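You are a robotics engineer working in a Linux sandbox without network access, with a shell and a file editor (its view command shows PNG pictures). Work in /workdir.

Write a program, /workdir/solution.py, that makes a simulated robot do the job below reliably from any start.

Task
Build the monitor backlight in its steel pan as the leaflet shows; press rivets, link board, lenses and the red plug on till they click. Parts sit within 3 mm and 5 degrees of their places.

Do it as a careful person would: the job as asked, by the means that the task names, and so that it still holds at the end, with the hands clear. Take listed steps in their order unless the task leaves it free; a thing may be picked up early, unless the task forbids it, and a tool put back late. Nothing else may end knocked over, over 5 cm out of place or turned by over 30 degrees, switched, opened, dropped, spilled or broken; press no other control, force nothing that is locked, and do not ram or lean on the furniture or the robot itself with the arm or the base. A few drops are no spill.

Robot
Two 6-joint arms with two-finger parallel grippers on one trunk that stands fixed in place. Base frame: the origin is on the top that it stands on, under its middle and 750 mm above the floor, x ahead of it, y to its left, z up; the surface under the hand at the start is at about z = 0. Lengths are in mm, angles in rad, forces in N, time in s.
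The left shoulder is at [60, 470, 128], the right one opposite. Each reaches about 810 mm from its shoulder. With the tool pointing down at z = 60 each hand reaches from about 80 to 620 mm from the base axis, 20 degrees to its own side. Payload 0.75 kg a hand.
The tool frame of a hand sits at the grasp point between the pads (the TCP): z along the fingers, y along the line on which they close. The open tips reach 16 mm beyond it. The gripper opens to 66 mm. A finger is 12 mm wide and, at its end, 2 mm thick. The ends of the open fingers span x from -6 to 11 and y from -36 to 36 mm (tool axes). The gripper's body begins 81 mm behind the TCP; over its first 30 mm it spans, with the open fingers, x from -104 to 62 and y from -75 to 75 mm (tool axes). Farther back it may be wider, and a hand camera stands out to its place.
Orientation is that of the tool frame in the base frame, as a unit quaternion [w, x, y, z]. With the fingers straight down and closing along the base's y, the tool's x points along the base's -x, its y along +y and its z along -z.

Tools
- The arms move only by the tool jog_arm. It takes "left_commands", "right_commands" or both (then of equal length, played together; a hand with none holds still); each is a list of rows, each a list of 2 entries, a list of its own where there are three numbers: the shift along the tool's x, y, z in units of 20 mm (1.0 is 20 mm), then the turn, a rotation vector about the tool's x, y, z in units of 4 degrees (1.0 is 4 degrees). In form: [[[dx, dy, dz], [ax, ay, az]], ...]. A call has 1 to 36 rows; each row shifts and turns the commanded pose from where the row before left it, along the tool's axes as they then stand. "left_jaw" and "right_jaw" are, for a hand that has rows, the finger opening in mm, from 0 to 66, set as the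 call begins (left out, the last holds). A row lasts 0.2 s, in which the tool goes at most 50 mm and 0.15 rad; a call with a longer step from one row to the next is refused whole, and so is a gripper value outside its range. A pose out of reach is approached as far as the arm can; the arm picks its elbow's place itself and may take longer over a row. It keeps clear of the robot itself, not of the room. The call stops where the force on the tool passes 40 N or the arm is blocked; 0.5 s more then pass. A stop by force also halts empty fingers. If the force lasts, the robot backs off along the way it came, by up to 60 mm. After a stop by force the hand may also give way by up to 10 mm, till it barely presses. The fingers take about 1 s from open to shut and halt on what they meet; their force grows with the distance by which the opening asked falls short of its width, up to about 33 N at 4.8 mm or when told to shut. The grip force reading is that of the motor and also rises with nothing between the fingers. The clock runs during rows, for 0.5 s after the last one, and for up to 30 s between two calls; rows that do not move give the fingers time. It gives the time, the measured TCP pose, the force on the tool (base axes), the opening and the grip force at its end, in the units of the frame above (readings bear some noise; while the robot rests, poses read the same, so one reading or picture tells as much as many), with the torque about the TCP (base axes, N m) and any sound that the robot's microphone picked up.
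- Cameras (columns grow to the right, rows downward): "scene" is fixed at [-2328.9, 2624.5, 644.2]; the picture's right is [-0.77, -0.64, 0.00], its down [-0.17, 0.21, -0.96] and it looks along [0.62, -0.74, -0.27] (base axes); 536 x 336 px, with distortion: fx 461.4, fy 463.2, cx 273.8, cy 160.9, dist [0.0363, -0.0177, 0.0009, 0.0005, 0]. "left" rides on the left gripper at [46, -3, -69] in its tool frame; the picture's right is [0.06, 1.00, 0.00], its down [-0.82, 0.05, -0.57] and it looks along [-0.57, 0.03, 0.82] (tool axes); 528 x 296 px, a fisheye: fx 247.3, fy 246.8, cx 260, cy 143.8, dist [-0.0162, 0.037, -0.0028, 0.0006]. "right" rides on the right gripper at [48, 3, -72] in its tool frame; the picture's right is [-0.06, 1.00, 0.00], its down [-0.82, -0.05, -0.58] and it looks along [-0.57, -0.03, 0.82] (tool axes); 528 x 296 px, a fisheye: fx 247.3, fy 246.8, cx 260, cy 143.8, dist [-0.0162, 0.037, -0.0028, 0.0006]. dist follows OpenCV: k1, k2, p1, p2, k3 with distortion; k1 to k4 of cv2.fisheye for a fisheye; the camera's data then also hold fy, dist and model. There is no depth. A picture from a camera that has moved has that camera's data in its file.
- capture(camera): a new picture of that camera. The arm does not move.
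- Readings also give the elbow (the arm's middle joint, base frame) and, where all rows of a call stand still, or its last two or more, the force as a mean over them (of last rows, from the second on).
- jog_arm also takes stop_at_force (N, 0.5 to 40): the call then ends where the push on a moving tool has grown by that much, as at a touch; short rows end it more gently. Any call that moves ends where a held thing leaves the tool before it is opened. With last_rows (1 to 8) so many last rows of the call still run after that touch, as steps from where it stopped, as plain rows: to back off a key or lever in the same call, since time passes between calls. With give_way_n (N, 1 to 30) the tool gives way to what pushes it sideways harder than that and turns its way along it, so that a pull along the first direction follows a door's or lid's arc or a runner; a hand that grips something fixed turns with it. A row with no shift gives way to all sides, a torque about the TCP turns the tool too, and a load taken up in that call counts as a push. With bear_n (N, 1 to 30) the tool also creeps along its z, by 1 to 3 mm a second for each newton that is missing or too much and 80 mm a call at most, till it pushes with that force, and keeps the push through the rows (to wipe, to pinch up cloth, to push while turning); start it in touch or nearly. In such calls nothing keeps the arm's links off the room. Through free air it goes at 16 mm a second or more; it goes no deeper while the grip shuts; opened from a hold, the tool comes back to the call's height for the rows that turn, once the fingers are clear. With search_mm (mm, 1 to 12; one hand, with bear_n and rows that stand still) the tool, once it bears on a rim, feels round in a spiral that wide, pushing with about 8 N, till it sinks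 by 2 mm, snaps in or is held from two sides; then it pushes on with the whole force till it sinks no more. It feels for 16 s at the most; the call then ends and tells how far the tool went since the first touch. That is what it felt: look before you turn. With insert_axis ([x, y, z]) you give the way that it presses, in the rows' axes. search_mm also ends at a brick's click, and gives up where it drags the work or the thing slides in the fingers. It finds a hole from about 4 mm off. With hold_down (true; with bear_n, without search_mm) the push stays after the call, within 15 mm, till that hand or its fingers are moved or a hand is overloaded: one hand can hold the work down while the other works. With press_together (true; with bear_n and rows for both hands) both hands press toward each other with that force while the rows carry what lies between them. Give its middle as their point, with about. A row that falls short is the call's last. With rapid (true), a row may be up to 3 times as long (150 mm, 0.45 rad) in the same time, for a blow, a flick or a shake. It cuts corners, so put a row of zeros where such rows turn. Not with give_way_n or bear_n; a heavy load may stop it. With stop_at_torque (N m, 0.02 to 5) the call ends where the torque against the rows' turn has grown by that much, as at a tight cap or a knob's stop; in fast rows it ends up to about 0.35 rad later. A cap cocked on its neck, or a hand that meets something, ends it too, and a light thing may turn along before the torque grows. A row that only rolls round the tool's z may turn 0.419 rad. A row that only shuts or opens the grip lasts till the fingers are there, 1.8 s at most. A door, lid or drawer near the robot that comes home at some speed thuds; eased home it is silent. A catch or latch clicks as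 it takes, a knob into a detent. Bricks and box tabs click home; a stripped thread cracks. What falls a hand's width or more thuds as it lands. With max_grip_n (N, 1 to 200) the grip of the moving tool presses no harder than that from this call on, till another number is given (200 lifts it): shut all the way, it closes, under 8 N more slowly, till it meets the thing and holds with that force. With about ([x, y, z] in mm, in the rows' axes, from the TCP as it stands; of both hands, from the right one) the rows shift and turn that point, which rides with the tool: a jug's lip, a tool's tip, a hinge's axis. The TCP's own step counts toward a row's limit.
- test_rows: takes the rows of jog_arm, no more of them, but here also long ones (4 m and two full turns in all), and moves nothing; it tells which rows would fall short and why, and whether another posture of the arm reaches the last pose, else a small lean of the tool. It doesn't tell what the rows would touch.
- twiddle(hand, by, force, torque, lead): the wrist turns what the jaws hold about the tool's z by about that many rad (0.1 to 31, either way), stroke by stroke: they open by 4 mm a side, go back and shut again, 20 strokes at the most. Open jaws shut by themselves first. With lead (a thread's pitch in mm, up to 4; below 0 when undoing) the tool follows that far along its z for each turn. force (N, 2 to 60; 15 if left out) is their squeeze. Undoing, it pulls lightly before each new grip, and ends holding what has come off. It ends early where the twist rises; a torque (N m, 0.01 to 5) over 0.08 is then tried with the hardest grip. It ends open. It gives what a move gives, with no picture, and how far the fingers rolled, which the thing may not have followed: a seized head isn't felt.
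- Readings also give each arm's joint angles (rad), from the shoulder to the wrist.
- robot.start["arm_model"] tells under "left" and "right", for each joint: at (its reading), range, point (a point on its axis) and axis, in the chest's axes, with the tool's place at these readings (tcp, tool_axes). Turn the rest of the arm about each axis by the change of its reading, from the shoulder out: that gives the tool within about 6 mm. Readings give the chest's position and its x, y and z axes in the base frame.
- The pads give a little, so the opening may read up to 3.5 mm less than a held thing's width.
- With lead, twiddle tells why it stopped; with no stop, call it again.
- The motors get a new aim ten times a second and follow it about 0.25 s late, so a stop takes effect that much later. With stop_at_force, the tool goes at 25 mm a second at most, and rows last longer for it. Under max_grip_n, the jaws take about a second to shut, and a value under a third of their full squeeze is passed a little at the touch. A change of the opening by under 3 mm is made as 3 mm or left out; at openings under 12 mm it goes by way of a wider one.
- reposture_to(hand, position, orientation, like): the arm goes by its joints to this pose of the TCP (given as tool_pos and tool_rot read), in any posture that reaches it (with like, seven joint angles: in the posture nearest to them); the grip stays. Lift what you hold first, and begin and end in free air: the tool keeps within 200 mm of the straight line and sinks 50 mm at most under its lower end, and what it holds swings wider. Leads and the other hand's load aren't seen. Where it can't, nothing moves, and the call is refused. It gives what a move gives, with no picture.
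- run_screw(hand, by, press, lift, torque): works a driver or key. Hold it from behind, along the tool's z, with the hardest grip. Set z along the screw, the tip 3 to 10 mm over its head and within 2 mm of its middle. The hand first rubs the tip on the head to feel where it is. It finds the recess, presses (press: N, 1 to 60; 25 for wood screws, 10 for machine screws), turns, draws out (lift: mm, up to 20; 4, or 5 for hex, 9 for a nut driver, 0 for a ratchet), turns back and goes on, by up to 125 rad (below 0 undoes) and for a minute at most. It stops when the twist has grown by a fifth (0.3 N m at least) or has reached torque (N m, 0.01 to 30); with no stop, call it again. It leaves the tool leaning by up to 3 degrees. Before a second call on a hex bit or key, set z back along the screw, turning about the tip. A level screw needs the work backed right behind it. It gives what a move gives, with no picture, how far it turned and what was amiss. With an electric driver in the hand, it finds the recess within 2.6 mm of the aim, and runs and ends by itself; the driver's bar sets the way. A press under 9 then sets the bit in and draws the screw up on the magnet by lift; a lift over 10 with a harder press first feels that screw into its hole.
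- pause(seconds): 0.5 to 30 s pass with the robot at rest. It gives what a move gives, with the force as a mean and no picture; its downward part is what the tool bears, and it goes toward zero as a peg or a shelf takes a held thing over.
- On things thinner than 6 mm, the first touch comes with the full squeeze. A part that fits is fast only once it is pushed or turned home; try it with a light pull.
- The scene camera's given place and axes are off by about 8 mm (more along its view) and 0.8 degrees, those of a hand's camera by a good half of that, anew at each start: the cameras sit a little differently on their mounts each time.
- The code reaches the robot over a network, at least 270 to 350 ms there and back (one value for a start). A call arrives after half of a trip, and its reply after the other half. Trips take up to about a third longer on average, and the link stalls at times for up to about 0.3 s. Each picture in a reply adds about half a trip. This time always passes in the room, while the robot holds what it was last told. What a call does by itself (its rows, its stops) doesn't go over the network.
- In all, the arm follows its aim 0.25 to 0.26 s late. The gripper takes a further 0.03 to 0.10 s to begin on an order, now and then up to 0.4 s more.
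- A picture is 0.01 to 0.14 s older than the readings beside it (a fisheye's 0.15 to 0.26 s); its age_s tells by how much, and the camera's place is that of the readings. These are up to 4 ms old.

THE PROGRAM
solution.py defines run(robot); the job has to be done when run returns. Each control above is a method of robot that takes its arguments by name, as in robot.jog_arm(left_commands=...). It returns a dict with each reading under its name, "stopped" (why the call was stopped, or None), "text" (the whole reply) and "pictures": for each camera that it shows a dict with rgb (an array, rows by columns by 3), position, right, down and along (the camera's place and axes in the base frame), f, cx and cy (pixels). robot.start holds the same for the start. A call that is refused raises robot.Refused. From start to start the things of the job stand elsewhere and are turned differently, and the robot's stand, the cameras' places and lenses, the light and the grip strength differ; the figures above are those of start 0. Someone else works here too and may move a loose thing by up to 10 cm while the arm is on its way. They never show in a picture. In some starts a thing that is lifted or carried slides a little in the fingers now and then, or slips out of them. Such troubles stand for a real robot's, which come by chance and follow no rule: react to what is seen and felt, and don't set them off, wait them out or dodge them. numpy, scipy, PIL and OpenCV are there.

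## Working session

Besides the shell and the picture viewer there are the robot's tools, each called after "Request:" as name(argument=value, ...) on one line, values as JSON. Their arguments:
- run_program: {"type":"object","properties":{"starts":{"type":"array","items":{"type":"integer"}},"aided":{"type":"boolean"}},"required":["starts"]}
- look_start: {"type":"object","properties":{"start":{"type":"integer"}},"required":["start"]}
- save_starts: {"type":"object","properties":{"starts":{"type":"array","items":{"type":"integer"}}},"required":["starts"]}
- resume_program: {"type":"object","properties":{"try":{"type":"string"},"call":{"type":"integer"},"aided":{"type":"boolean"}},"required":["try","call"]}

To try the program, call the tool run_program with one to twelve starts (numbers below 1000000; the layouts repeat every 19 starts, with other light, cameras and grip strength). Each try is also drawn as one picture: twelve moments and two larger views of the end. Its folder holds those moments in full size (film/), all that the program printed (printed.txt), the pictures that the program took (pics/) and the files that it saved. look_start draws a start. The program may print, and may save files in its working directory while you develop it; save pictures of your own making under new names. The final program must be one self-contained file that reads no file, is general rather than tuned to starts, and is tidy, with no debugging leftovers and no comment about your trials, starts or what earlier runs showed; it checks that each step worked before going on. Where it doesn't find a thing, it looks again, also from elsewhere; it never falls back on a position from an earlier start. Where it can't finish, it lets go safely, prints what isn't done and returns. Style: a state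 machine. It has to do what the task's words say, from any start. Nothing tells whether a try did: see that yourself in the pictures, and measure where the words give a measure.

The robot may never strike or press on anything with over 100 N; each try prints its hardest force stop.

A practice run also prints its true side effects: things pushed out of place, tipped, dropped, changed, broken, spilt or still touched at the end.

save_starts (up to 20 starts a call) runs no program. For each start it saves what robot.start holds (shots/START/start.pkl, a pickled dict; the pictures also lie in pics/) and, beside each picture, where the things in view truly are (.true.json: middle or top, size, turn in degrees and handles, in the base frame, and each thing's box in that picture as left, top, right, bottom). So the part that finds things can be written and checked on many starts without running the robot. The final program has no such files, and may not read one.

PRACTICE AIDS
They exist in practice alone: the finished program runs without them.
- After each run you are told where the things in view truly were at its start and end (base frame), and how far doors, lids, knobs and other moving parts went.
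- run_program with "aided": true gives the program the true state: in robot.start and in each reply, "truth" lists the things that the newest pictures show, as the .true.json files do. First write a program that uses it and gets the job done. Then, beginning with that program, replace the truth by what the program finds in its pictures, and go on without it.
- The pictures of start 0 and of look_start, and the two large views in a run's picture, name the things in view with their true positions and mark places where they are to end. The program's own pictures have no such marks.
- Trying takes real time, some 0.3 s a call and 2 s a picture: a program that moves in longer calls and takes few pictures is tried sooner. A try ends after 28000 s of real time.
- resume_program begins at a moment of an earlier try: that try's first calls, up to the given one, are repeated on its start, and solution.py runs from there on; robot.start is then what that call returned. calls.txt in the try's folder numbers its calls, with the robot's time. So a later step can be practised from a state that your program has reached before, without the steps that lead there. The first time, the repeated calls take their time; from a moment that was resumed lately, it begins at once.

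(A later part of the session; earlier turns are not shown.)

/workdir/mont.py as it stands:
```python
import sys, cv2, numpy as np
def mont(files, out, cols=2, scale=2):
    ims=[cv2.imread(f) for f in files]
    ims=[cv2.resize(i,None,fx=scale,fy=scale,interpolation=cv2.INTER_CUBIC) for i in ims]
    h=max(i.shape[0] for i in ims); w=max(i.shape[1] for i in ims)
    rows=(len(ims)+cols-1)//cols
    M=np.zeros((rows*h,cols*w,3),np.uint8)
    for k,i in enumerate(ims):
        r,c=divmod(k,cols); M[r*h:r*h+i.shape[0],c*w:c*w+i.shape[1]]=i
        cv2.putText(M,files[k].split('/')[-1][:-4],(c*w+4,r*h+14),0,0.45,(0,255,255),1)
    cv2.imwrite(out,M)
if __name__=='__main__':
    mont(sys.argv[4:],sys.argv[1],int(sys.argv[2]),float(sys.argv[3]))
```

View /workdir/v/a.png

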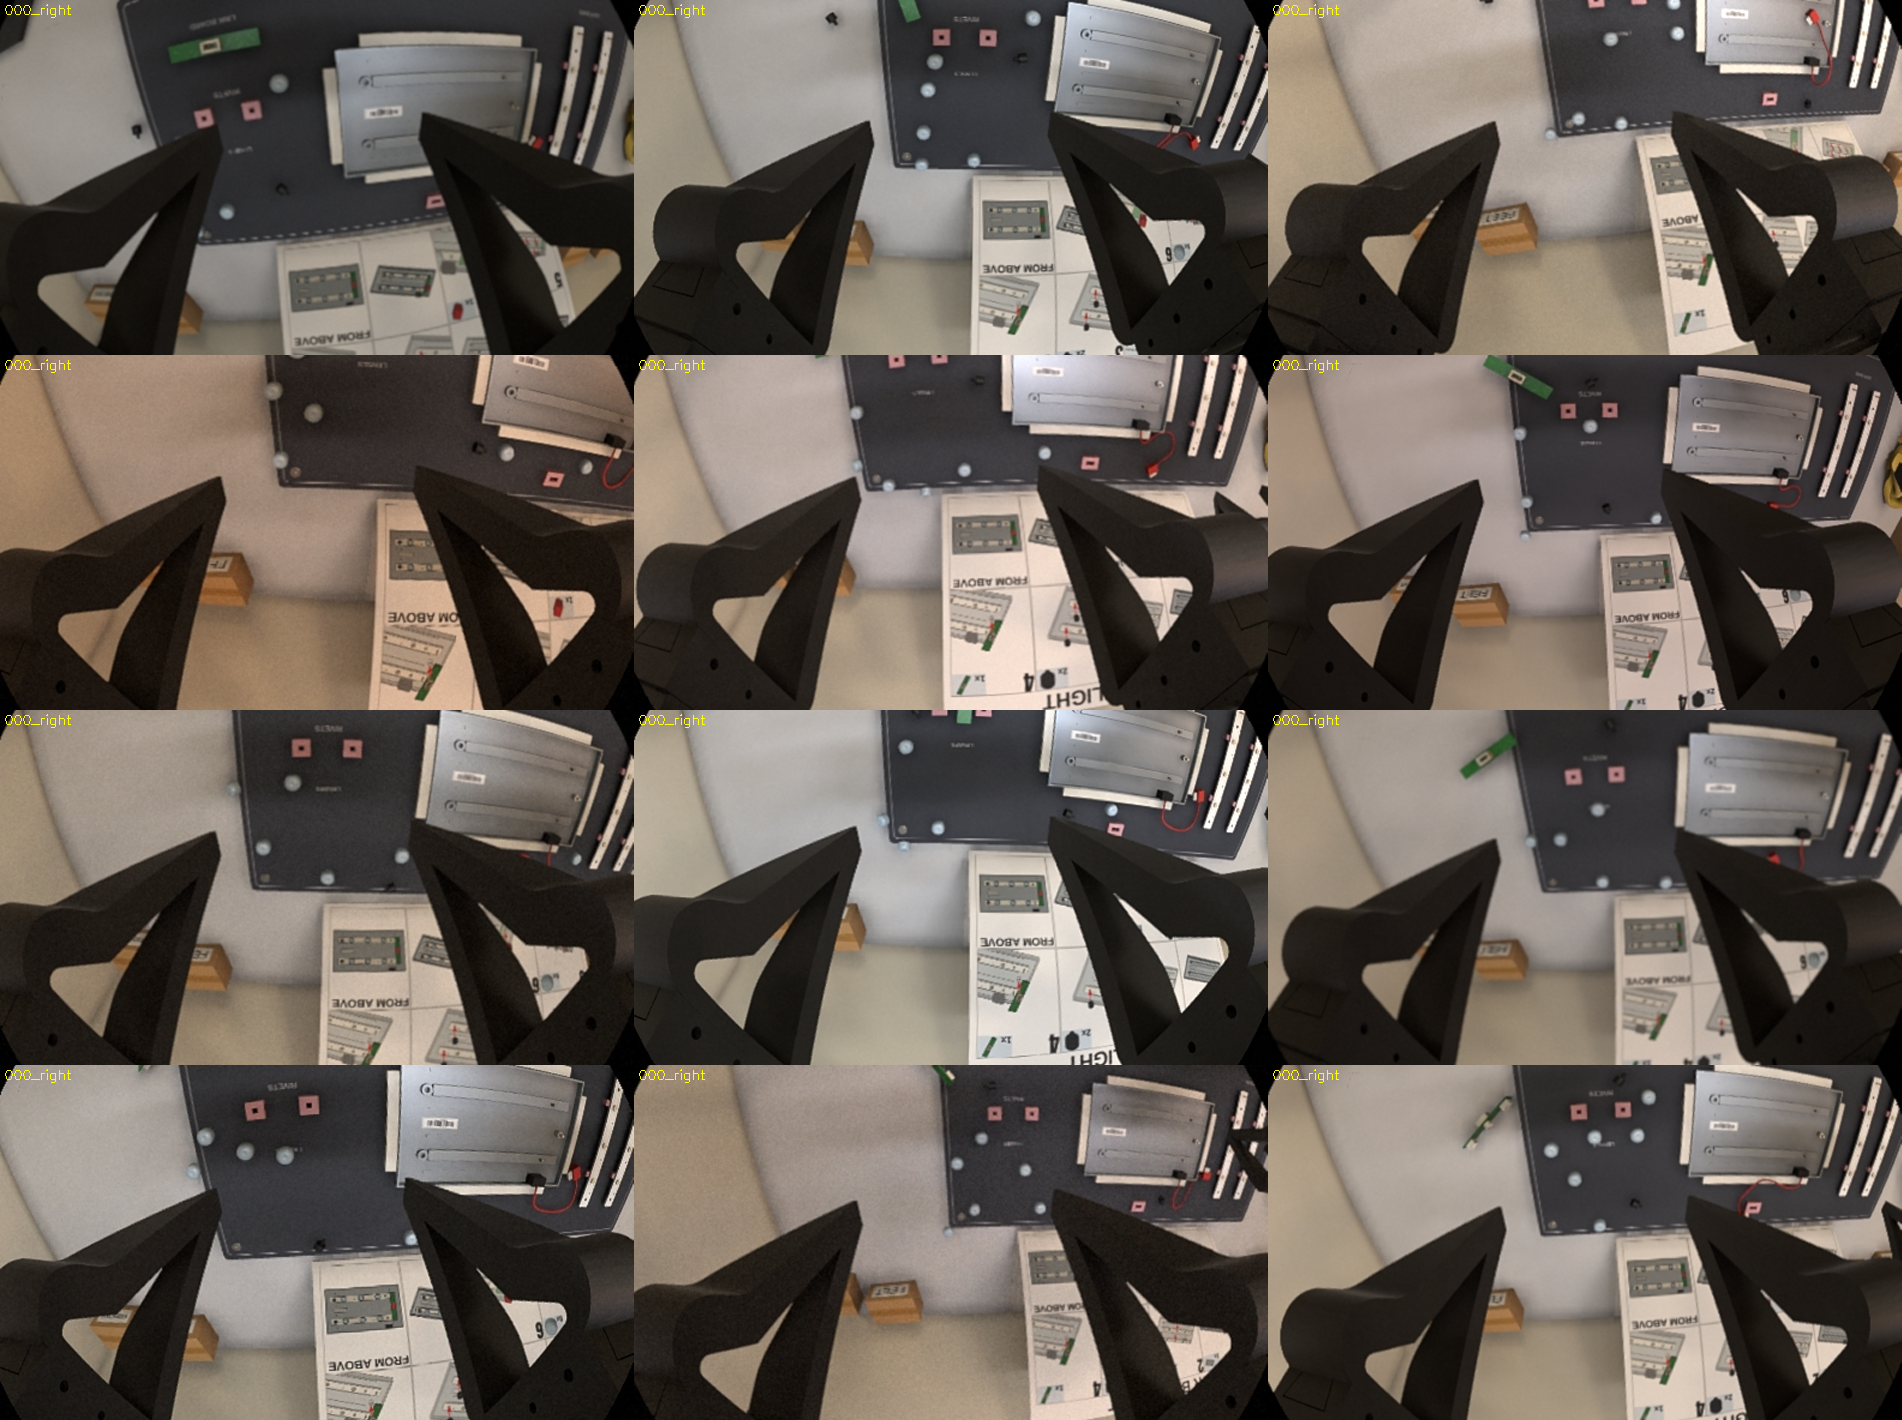

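View /workdir/v/b.png

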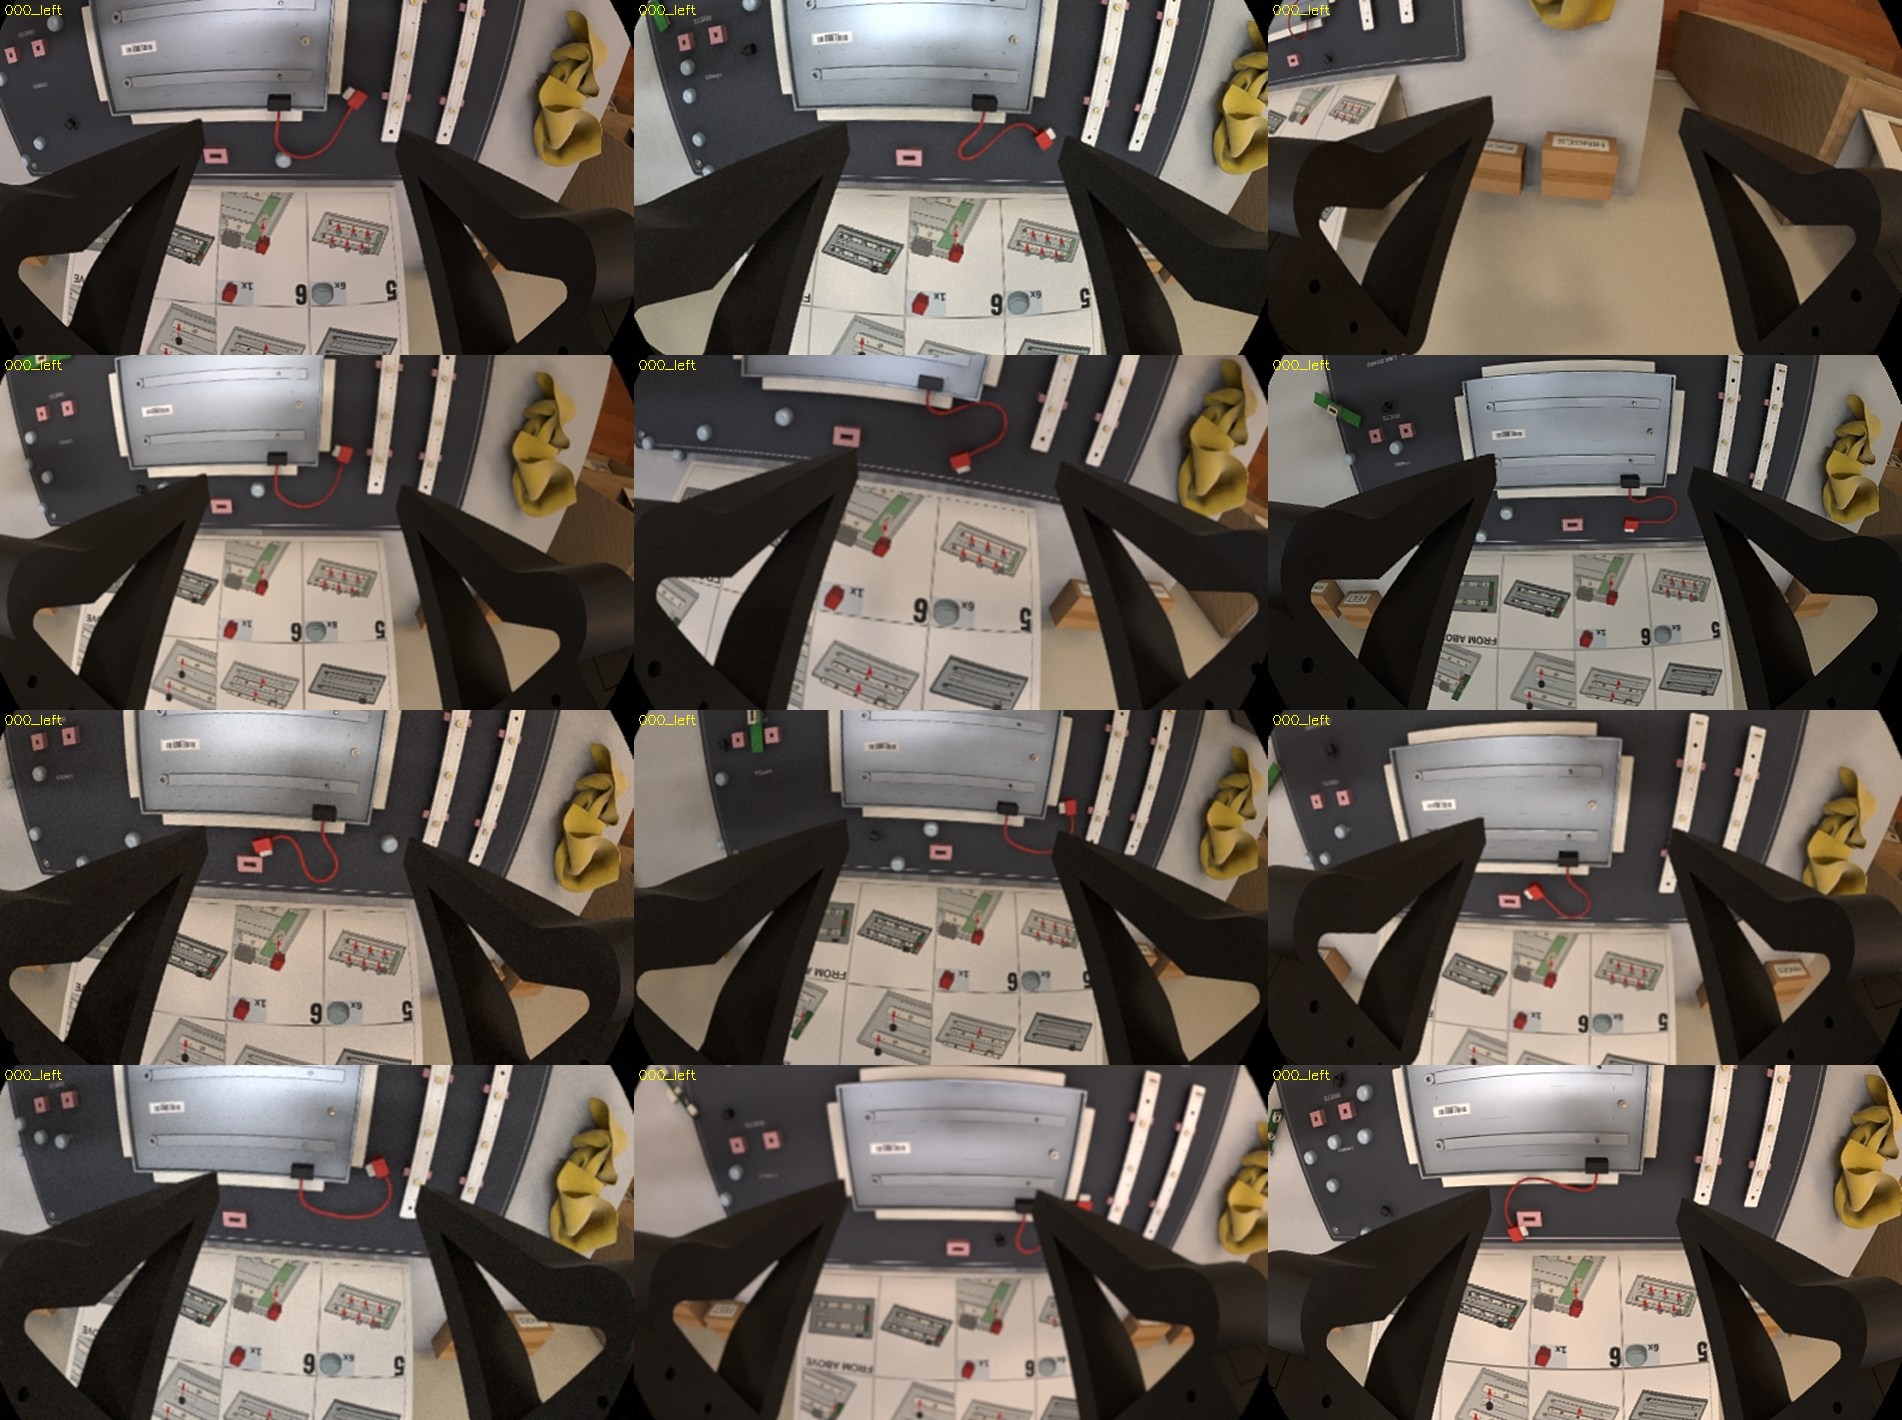

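```bash
cd /workdir; cat > base.py <<'EOF'
import numpy as np, cv2, pickle, time, os, sys
from scipy.spatial.transform import Rotation as Rot
def qmat(q): return Rot.from_quat([q[1],q[2],q[3],q[0]]).as_matrix()
def rv(v): return Rot.from_rotvec(v).as_matrix()
def logr(R): return Rot.from_matrix(R).as_rotvec()
DOWN=np.diag([-1.,1,-1])
def down(yaw=0,pitch=0,roll=0):
    return rv([0,0,np.radians(yaw)])@DOWN@rv([0,np.radians(pitch),0])@rv([np.radians(roll),0,0])
class Arms:
    def __init__(s,robot):
        s.r=robot; s.last=robot.start; s.log=[]
        s.cmd={h:s.pose(h) for h in ('left','right')}
    def pose(s,h): return np.array(s.last[h+'_tool_pos'],float),qmat(s.last[h+'_tool_rot'])
    def rows(s,h,p,R,step=40,ang=0.13,n=None):
        p0,R0=s.cmd[h]; w=logr(R0.T@R)
        n=n or max(1,int(np.ceil(max(np.linalg.norm(p-p0)/step,np.linalg.norm(w)/ang))))
        out=[]; Rc=R0
        for i in range(n):
            out.append([list(map(float,Rc.T@(p-p0)/n/20)),list(map(float,np.degrees(w/n)/4))]); Rc=Rc@rv(w/n)
        return out
    def go(s,h,p,R,jaw=None,rest=0,step=40,**k):
        p=np.array(p,float)
        rows=s.rows(h,p,R,step)+[[[0,0,0],[0,0,0]]]*rest
        a={h+'_commands':rows}
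        if jaw is not None: a[h+'_jaw']=jaw
        s.last=s.r.jog_arm(**a,**k); s.cmd[h]=(p,R)
        s.log.append(('jog',h,p,R,s.last))
        mp,mR=s.pose(h)
        print(h,'cmd',p.round(1),'err',(mp-p).round(1),np.degrees(logr(mR@R.T)).round(2),'F',s.last[h+'_wrist_force'],'q',s.last[h+'_joint angles'],s.last['stopped'],list(s.last.get('pictures',{})),s.last['clock'])
        return s.last
    def cap(s,c):
        r=s.r.capture(camera=c); s.log.append(('cap',c,None,None,r)); return r
    def save(s,n='log.pkl'): pickle.dump(s.log,open(n,'wb'))
EOF
cat base.py > solution.py; cat >> solution.py <<'EOF'
def run(robot):
    print(os.getcwd(), os.listdir('.'), sys.version, os.cpu_count())
    print([m for m in dir(robot) if not m.startswith('_')])
    A=Arms(robot)
    r=A.go('left',[330,140,250],down(0))
    print(r['text']); print(r.keys())
    r=A.cap('left'); print(r['text']); print(r.keys())
    A.go('right',[289,-250,300],down(0))
    A.go('left',[400,60,200],down(0,-25))
    A.cap('left')
    A.go('left',[440,0,170],down(0,-25),jaw=66)
    A.cap('left')
    A.go('left',[480,80,200],down(0,-30),jaw=66)
    A.cap('left')
    A.go('left',[460,80,120],down(0,-20),jaw=66)
    A.cap('left')
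    A.go('left',[330,200,250],down(0))
    A.go('right',[480,-90,200],down(0,-30),jaw=66)
    A.cap('right')
    A.go('right',[460,-90,120],down(0,-20),jaw=66)
    A.cap('right')
    A.go('right',[400,-5,120],down(0,0),jaw=66)
    A.cap('right')
    A.save()
EOF
python3 -c "
exec(open('base.py').read())
print(down(0,-25))"
```

```text
[[-0.90630779  0.          0.42261826]
 [ 0.          1.          0.        ]
 [-0.42261826  0.         -0.90630779]]
```

Request:
run_program(starts=[0])

```text
start 0: the program ran to its end; ended at 19 s after 18 calls; force stops 0; side effects: none; picture: runs/002_start0/film.png
truly, at the start (base frame, mm): white light bar middle [378.0, 180.0, 19.0], turned 0.0 degrees; white light bar middle [378.0, 245.0, 19.0], turned 0.0 degrees; round lens middle [474.0, 29.0, 12.0], turned 139.0 degrees; round lens middle [411.0, -237.0, 12.0], turned 120.0 degrees; round lens middle [395.0, -331.0, 9.0], turned 1.0 degrees; black push rivet middle [428.0, -146.0, 13.0], turned -64.0 degrees; round lens middle [518.0, -159.0, 12.0], turned 158.0 degrees; round lens middle [481.0, -331.0, 9.0], turned 111.0 degrees; round lens middle [544.0, -315.0, 9.0], turned 24.0 degrees; black push rivet middle [358.0, -255.0, 17.0], turned -90.0 degrees; green link board middle [296.0, -285.0, 15.0], turned 90.0 degrees; red power plug middle [430.0, 135.0, 13.0], turned -62.0 degrees; red power lead middle [438.0, 109.0, 29.0]; steel backlight pan middle [378.0, -5.0, 17.0], turned -90.0 degrees; black kit board middle [378.0, -5.0, 8.0], turned -90.0 degrees; leaflet middle [646.0, -5.0, 133.0], turned -90.0 degrees
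truly, at the end (base frame, mm): white light bar middle [378.0, 180.0, 19.0], turned 0.0 degrees; white light bar middle [378.0, 245.0, 19.0], turned 0.0 degrees; round lens middle [474.0, 29.0, 12.0], turned 139.0 degrees; round lens middle [411.0, -237.0, 12.0], turned 120.0 degrees; round lens middle [395.0, -331.0, 9.0], turned 1.0 degrees; black push rivet middle [428.0, -146.0, 13.0], turned -64.0 degrees; round lens middle [518.0, -159.0, 12.0], turned 158.0 degrees; round lens middle [544.0, -315.0, 9.0], turned 24.0 degrees; black push rivet middle [358.0, -255.0, 17.0], turned -90.0 degrees; green link board middle [296.0, -285.0, 15.0], turned 90.0 degrees; red power plug middle [430.0, 135.0, 13.0], turned -62.0 degrees; steel backlight pan middle [378.0, -5.0, 17.0], turned -90.0 degrees; black kit board middle [378.0, -5.0, 8.0], turned -90.0 degrees; red power lead middle [438.0, 109.0, 29.0]; leaflet middle [646.0, -5.0, 133.0], turned -90.0 degrees; yellow cloth middle [404.0, 422.0, 22.0], its own corners [[294.0, 391.0, 1.0], [417.0, 385.0, 1.0], [448.0, 503.0, 1.0], [375.0, 368.0, 22.0]], 18% lying open
truly, parts that move: spares box back wall turns from 90 (shut) to 0 (open) degrees: -0 at the start, -0 to -0 on the way, -0 at the end; spares box lid turns from 90 (shut) to 0 (open) degrees: -0 at the start, -0 to -0 on the way, -0 at the end
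ft_wrist_force: [4.4, -5.7, 3.0]
left_torque: [-0.09, -0.03, 0.05]
left_grip_width: 65.9
left_gripper_force: 0.1
left_joint angles: [0.888, 0.257, 0.0, 1.169, 0.0, 1.719, 0.888]
left_elbow: [143.9, 366.0, 403.1]
right_tool_pos: [289.4, -203.9, 304.5]
right_tool_rot: [-0.006, -0.002, 1.0, -0.007]
right_wrist_force: [-0.5, -0.1, -0.7]
right_torque: [0.1, 0.0, 0.06]
right_grip_width: 65.9
right_gripper_force: 0.2
right_joint angles: [0.859, 0.019, 0.0, 1.292, 0.0, 1.85, 0.855]
right_elbow: [103.1, -421.1, 427.1]
left joints allow a turn about the tool's z of: [3.84, -2.094]
chest position: [0.0, 0.0, 128.0]
chest axes: [[1.0, 0.0, 0.0], [0.0, 1.0, 0.0], [0.0, 0.0, 1.0]]
dict_keys(['stopped', 'text', 'clock', 'left_tool_pos', 'left_tool_rot', 'left_wrist_force', 'left_torque', 'left_grip_width', 'left_gripper_force', 'left_joint angles', 'left_elbow', 'right_tool_pos', 'right_tool_rot', 'right_wrist_force', 'right_torque', 'right_grip_width', 'right_gripper_force', 'right_joint angles', 'right_elbow', "left joints allow a turn about the tool's z of", 'chest position', 'chest axes', 'pictures'])
taken
dict_keys(['stopped', 'text', 'taken', 'pictures'])
right cmd [ 289. -250.  300.] err [ 1.3  1.8 -1.2] [-0.34  0.46 -0.11] F [4.1, 4.2, 3.1] q [0.764, -0.101, 0.0, 1.45, 0.002, 1.803, 0.768] None [] 2.8
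left cmd [400.  60. 200.] err [0.3 3.5 2.1] [ 0.25  0.29 -0.06] F [-4.5, 7.1, -1.9] q [1.009, 0.442, 0.0, 1.098, -0.37, 1.379, 1.035] None [] 4.6
left cmd [440.   0. 170.] err [0.3 1.6 1.4] [0.29 0.04 0.3 ] F [-6.3, 8.6, -3.6] q [1.009, 0.84, 0.0, 0.503, -0.368, 1.562, 0.97] None [] 6.2
left cmd [480.  80. 200.] err [ 2.2 -3.4 -8.4] [0.27 1.15 0.31] F [6.6, -9.0, 1.1] q [0.881, 0.571, 0.0, 0.939, -0.4, 1.319, 0.925] None [] 8.1
left cmd [460.  80. 120.] err [ 0.4 -1.4  7.6] [-0.32 -0.28 -0.17] F [-0.5, -2.0, 2.0] q [0.867, 0.576, 0.0, 1.103, -0.279, 1.236, 0.925] None [] 9.9
left cmd [330. 200. 250.] err [ 2.1 -2.7 -1.2] [-0.11 -0.23  0.  ] F [4.2, -4.0, 2.5] q [0.787, 0.089, 0.0, 1.393, 0.0, 1.658, 0.787] None [] 12.4
right cmd [480. -90. 200.] err [-0.8 -2.9 -3.2] [-0.24  0.82 -0.42] F [-4.2, -6.5, -2.0] q [0.866, 0.503, 0.0, 1.037, -0.401, 1.283, 0.925] None [] 14.6
right cmd [460. -90. 120.] err [-1.1  3.6  5.6] [ 0.21 -0.28  0.15] F [0.5, 0.5, 2.4] q [0.859, 0.552, 0.0, 1.15, -0.279, 1.213, 0.925] None [] 16.5
right cmd [400.  -5. 120.] err [ 5.1 -5.2 -3.4] [-0.46 -0.46 -0.23] F [-3.0, -5.1, -0.5] q [0.932, 1.012, 0.0, 0.29, -0.012, 1.841, 0.932] None [] 18.4
```

```bash
cd /workdir; ls -R runs | head -60; cat runs/002_start0/printed.txt | head -40; cat runs/002_start0/calls.txt; python3 mont.py v/a.png 2 1.8 runs/002_start0/pics/*t.png
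```

```text
runs:
002_start0

runs/002_start0:
calls.txt
film
film.png
log.pkl
pics
printed.txt
solution.py

runs/002_start0/film:
00_0s.png
01_0s.png
02_6s.png
03_6s.png
04_6s.png
05_12s.png
06_12s.png
07_18s.png
08_18s.png
09_18s.png
10_19s.png
11_19s.png

runs/002_start0/pics:
000_left.json
000_left.png
000_right.json
000_right.png
000_scene.json
000_scene.png
002_left.json
002_left.png
005_left.json
005_left.png
008_left.json
008_left.png
010_left.json
010_left.png
012_left.json
012_left.png
016_right.json
016_right.png
018_right.json
018_right.png
021_right.json
021_right.png
/workdir/runs/002_start0 ['.link', 'solution.py', 'printed.txt', 'pics'] 3.13.15 (main, Aug  5 2026, 12:25:43) [GCC 15.3.0] 2
['Refused', 'start']
left cmd [330. 140. 250.] err [ 1.2 -3.6 -3.5] [0.23 0.11 0.  ] F [4.4, -5.7, 3.0] q [0.888, 0.257, 0.0, 1.169, 0.0, 1.719, 0.888] None [] 1.1
clock: 1.1
left_tool_pos: [331.2, 136.4, 246.5]
left_tool_rot: [-0.001, 0.0, 1.0, 0.002]
left_wrist_force: [4.4, -5.7, 3.0]
left_torque: [-0.09, -0.03, 0.05]
left_grip_width: 65.9
left_gripper_force: 0.1
left_joint angles: [0.888, 0.257, 0.0, 1.169, 0.0, 1.719, 0.888]
left_elbow: [143.9, 366.0, 403.1]
right_tool_pos: [289.4, -203.9, 304.5]
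right_tool_rot: [-0.006, -0.002, 1.0, -0.007]
right_wrist_force: [-0.5, -0.1, -0.7]
right_torque: [0.1, 0.0, 0.06]
right_grip_width: 65.9
right_gripper_force: 0.2
right_joint angles: [0.859, 0.019, 0.0, 1.292, 0.0, 1.85, 0.855]
right_elbow: [103.1, -421.1, 427.1]
left joints allow a turn about the tool's z of: [3.84, -2.094]
chest position: [0.0, 0.0, 128.0]
chest axes: [[1.0, 0.0, 0.0], [0.0, 1.0, 0.0], [0.0, 0.0, 1.0]]
dict_keys(['stopped', 'text', 'clock', 'left_tool_pos', 'left_tool_rot', 'left_wrist_force', 'left_torque', 'left_grip_width', 'left_gripper_force', 'left_joint angles', 'left_elbow', 'right_tool_pos', 'right_tool_rot', 'right_wrist_force', 'right_torque', 'right_grip_width', 'right_gripper_force', 'right_joint angles', 'right_elbow', "left joints allow a turn about the tool's z of", 'chest position', 'chest axes', 'pictures'])
taken
dict_keys(['stopped', 'text', 'taken', 'pictures'])
right cmd [ 289. -250.  300.] err [ 1.3  1.8 -1.2] [-0.34  0.46 -0.11] F [4.1, 4.2, 3.1] q [0.764, -0.101, 0.0, 1.45, 0.002, 1.803, 0.768] None [] 2.8
left cmd [400.  60. 200.] err [0.3 3.5 2.1] [ 0.25  0.29 -0.06] F [-4.5, 7.1, -1.9] q [1.009, 0.442, 0.0, 1.098, -0.37, 1.379, 1.035] None [] 4.6
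left cmd [440.   0. 170.] err [0.3 1.6 1.4] [0.29 0.04 0.3 ] F [-6.3, 8.6, -3.6] q [1.009, 0.84, 0.0, 0.503, -0.368, 1.562, 0.97] None [] 6.2
left cmd [480.  80. 200.] err [ 2.2 -3.4 -8.4] [0.27 1.15 0.31] F [6.6, -9.0, 1.1] q [0.881, 0.571, 0.0, 0.939, -0.4, 1.319, 0.925] None [] 8.1
left cmd [460.  80. 120.] err [ 0.4 -1.4  7.6] [-0.32 -0.28 -0.17] F [-0.5, -2.0, 2.0] q [0.867, 0.576, 0.0, 1.103, -0.279, 1.236, 0.925] None [] 9.9
left cmd [330. 200. 250.] err [ 2.1 -2.7 -1.2] [-0.11 -0.23  0.  ] F [4.2, -4.0, 2.5] q [0.787, 0.089, 0.0, 1.393, 0.0, 1.658, 0.787] None [] 12.4
right cmd [480. -90. 200.] err [-0.8 -2.9 -3.2] [-0.24  0.82 -0.42] F [-4.2, -6.5, -2.0] q [0.866, 0.503, 0.0, 1.037, -0.401, 1.283, 0.925] None [] 14.6
right cmd [460. -90. 120.] err [-1.1  3.6  5.6] [ 0.21 -0.28  0.15] F [0.5, 0.5, 2.4] q [0.859, 0.552, 0.0, 1.15, -0.279, 1.213, 0.925] None [] 16.5
right cmd [400.  -5. 120.] err [ 5.1 -5.2 -3.4] [-0.46 -0.46 -0.23] F [-3.0, -5.1, -0.5] q [0.932, 1.012, 0.0, 0.29, -0.012, 1.841, 0.932] None [] 18.4
1 1.1 s jog_arm
2 1.4 s capture
3 2.8 s jog_arm
4 4.6 s jog_arm
5 4.9 s capture
6 6.2 s jog_arm
7 6.5 s capture
8 8.1 s jog_arm
9 8.4 s capture
10 9.9 s jog_arm
11 10.3 s capture
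12 12.4 s jog_arm
13 14.6 s jog_arm
14 14.9 s capture
15 16.5 s jog_arm
16 16.8 s capture
17 18.4 s jog_arm
18 18.7 s capture
```

View /workdir/runs/002_start0/film.png

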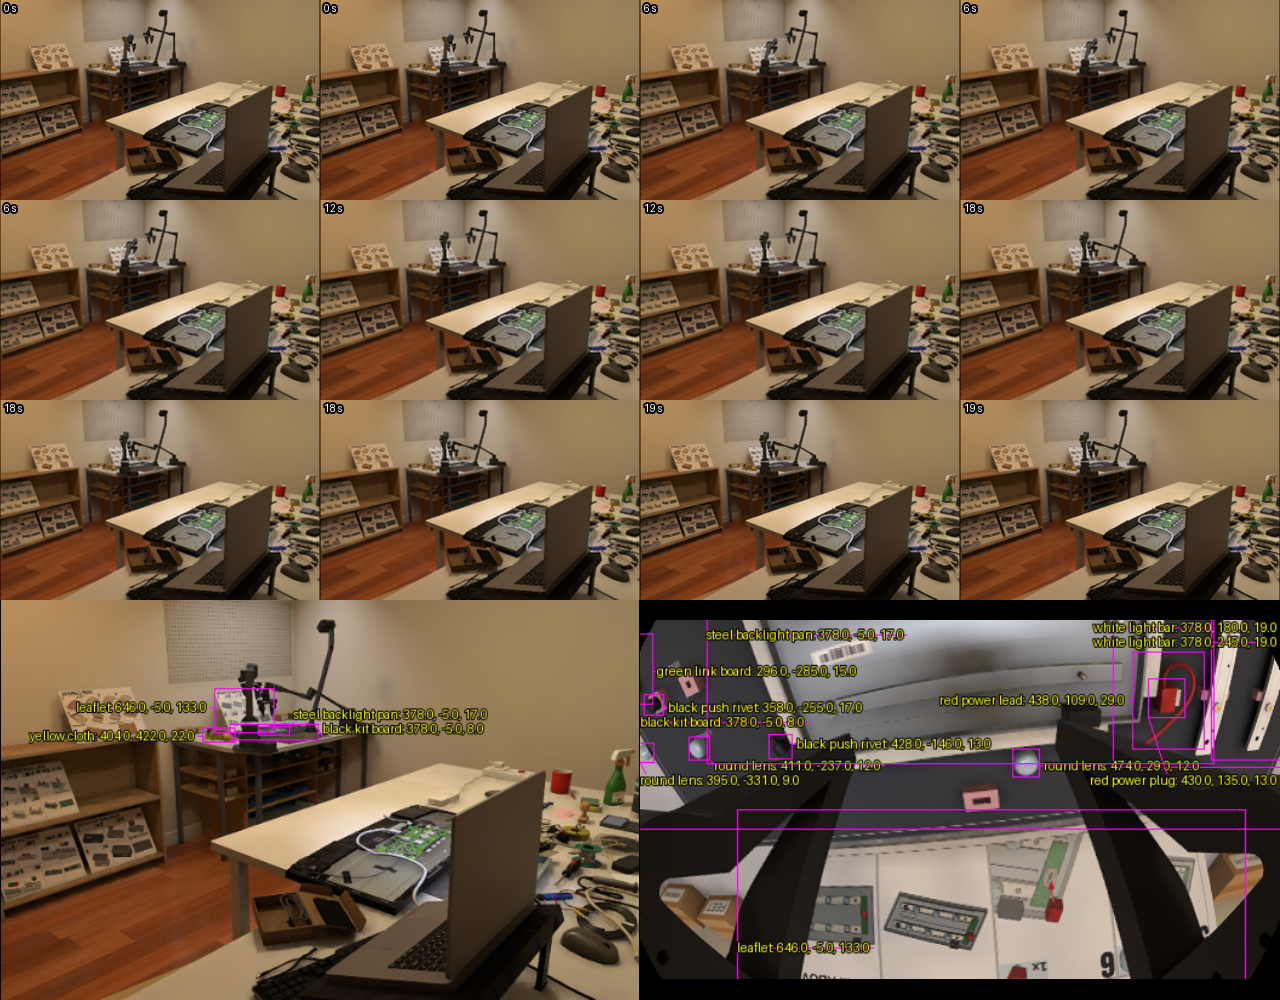

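```bash
cd /workdir; python3 - <<'EOF'
import cv2,numpy as np
ims=[cv2.resize(cv2.imread(f'runs/002_start0/pics/{n}.png')[::-1,::-1],None,fx=1.9,fy=1.9,interpolation=cv2.INTER_CUBIC) for n in ['005_left','008_left','010_left','012_left','016_right','018_right']]
cv2.imwrite('v/a.png',np.vstack([np.hstack(ims[i:i+2]) for i in (0,2,4)]))
EOF
```

```text
(no output)
```

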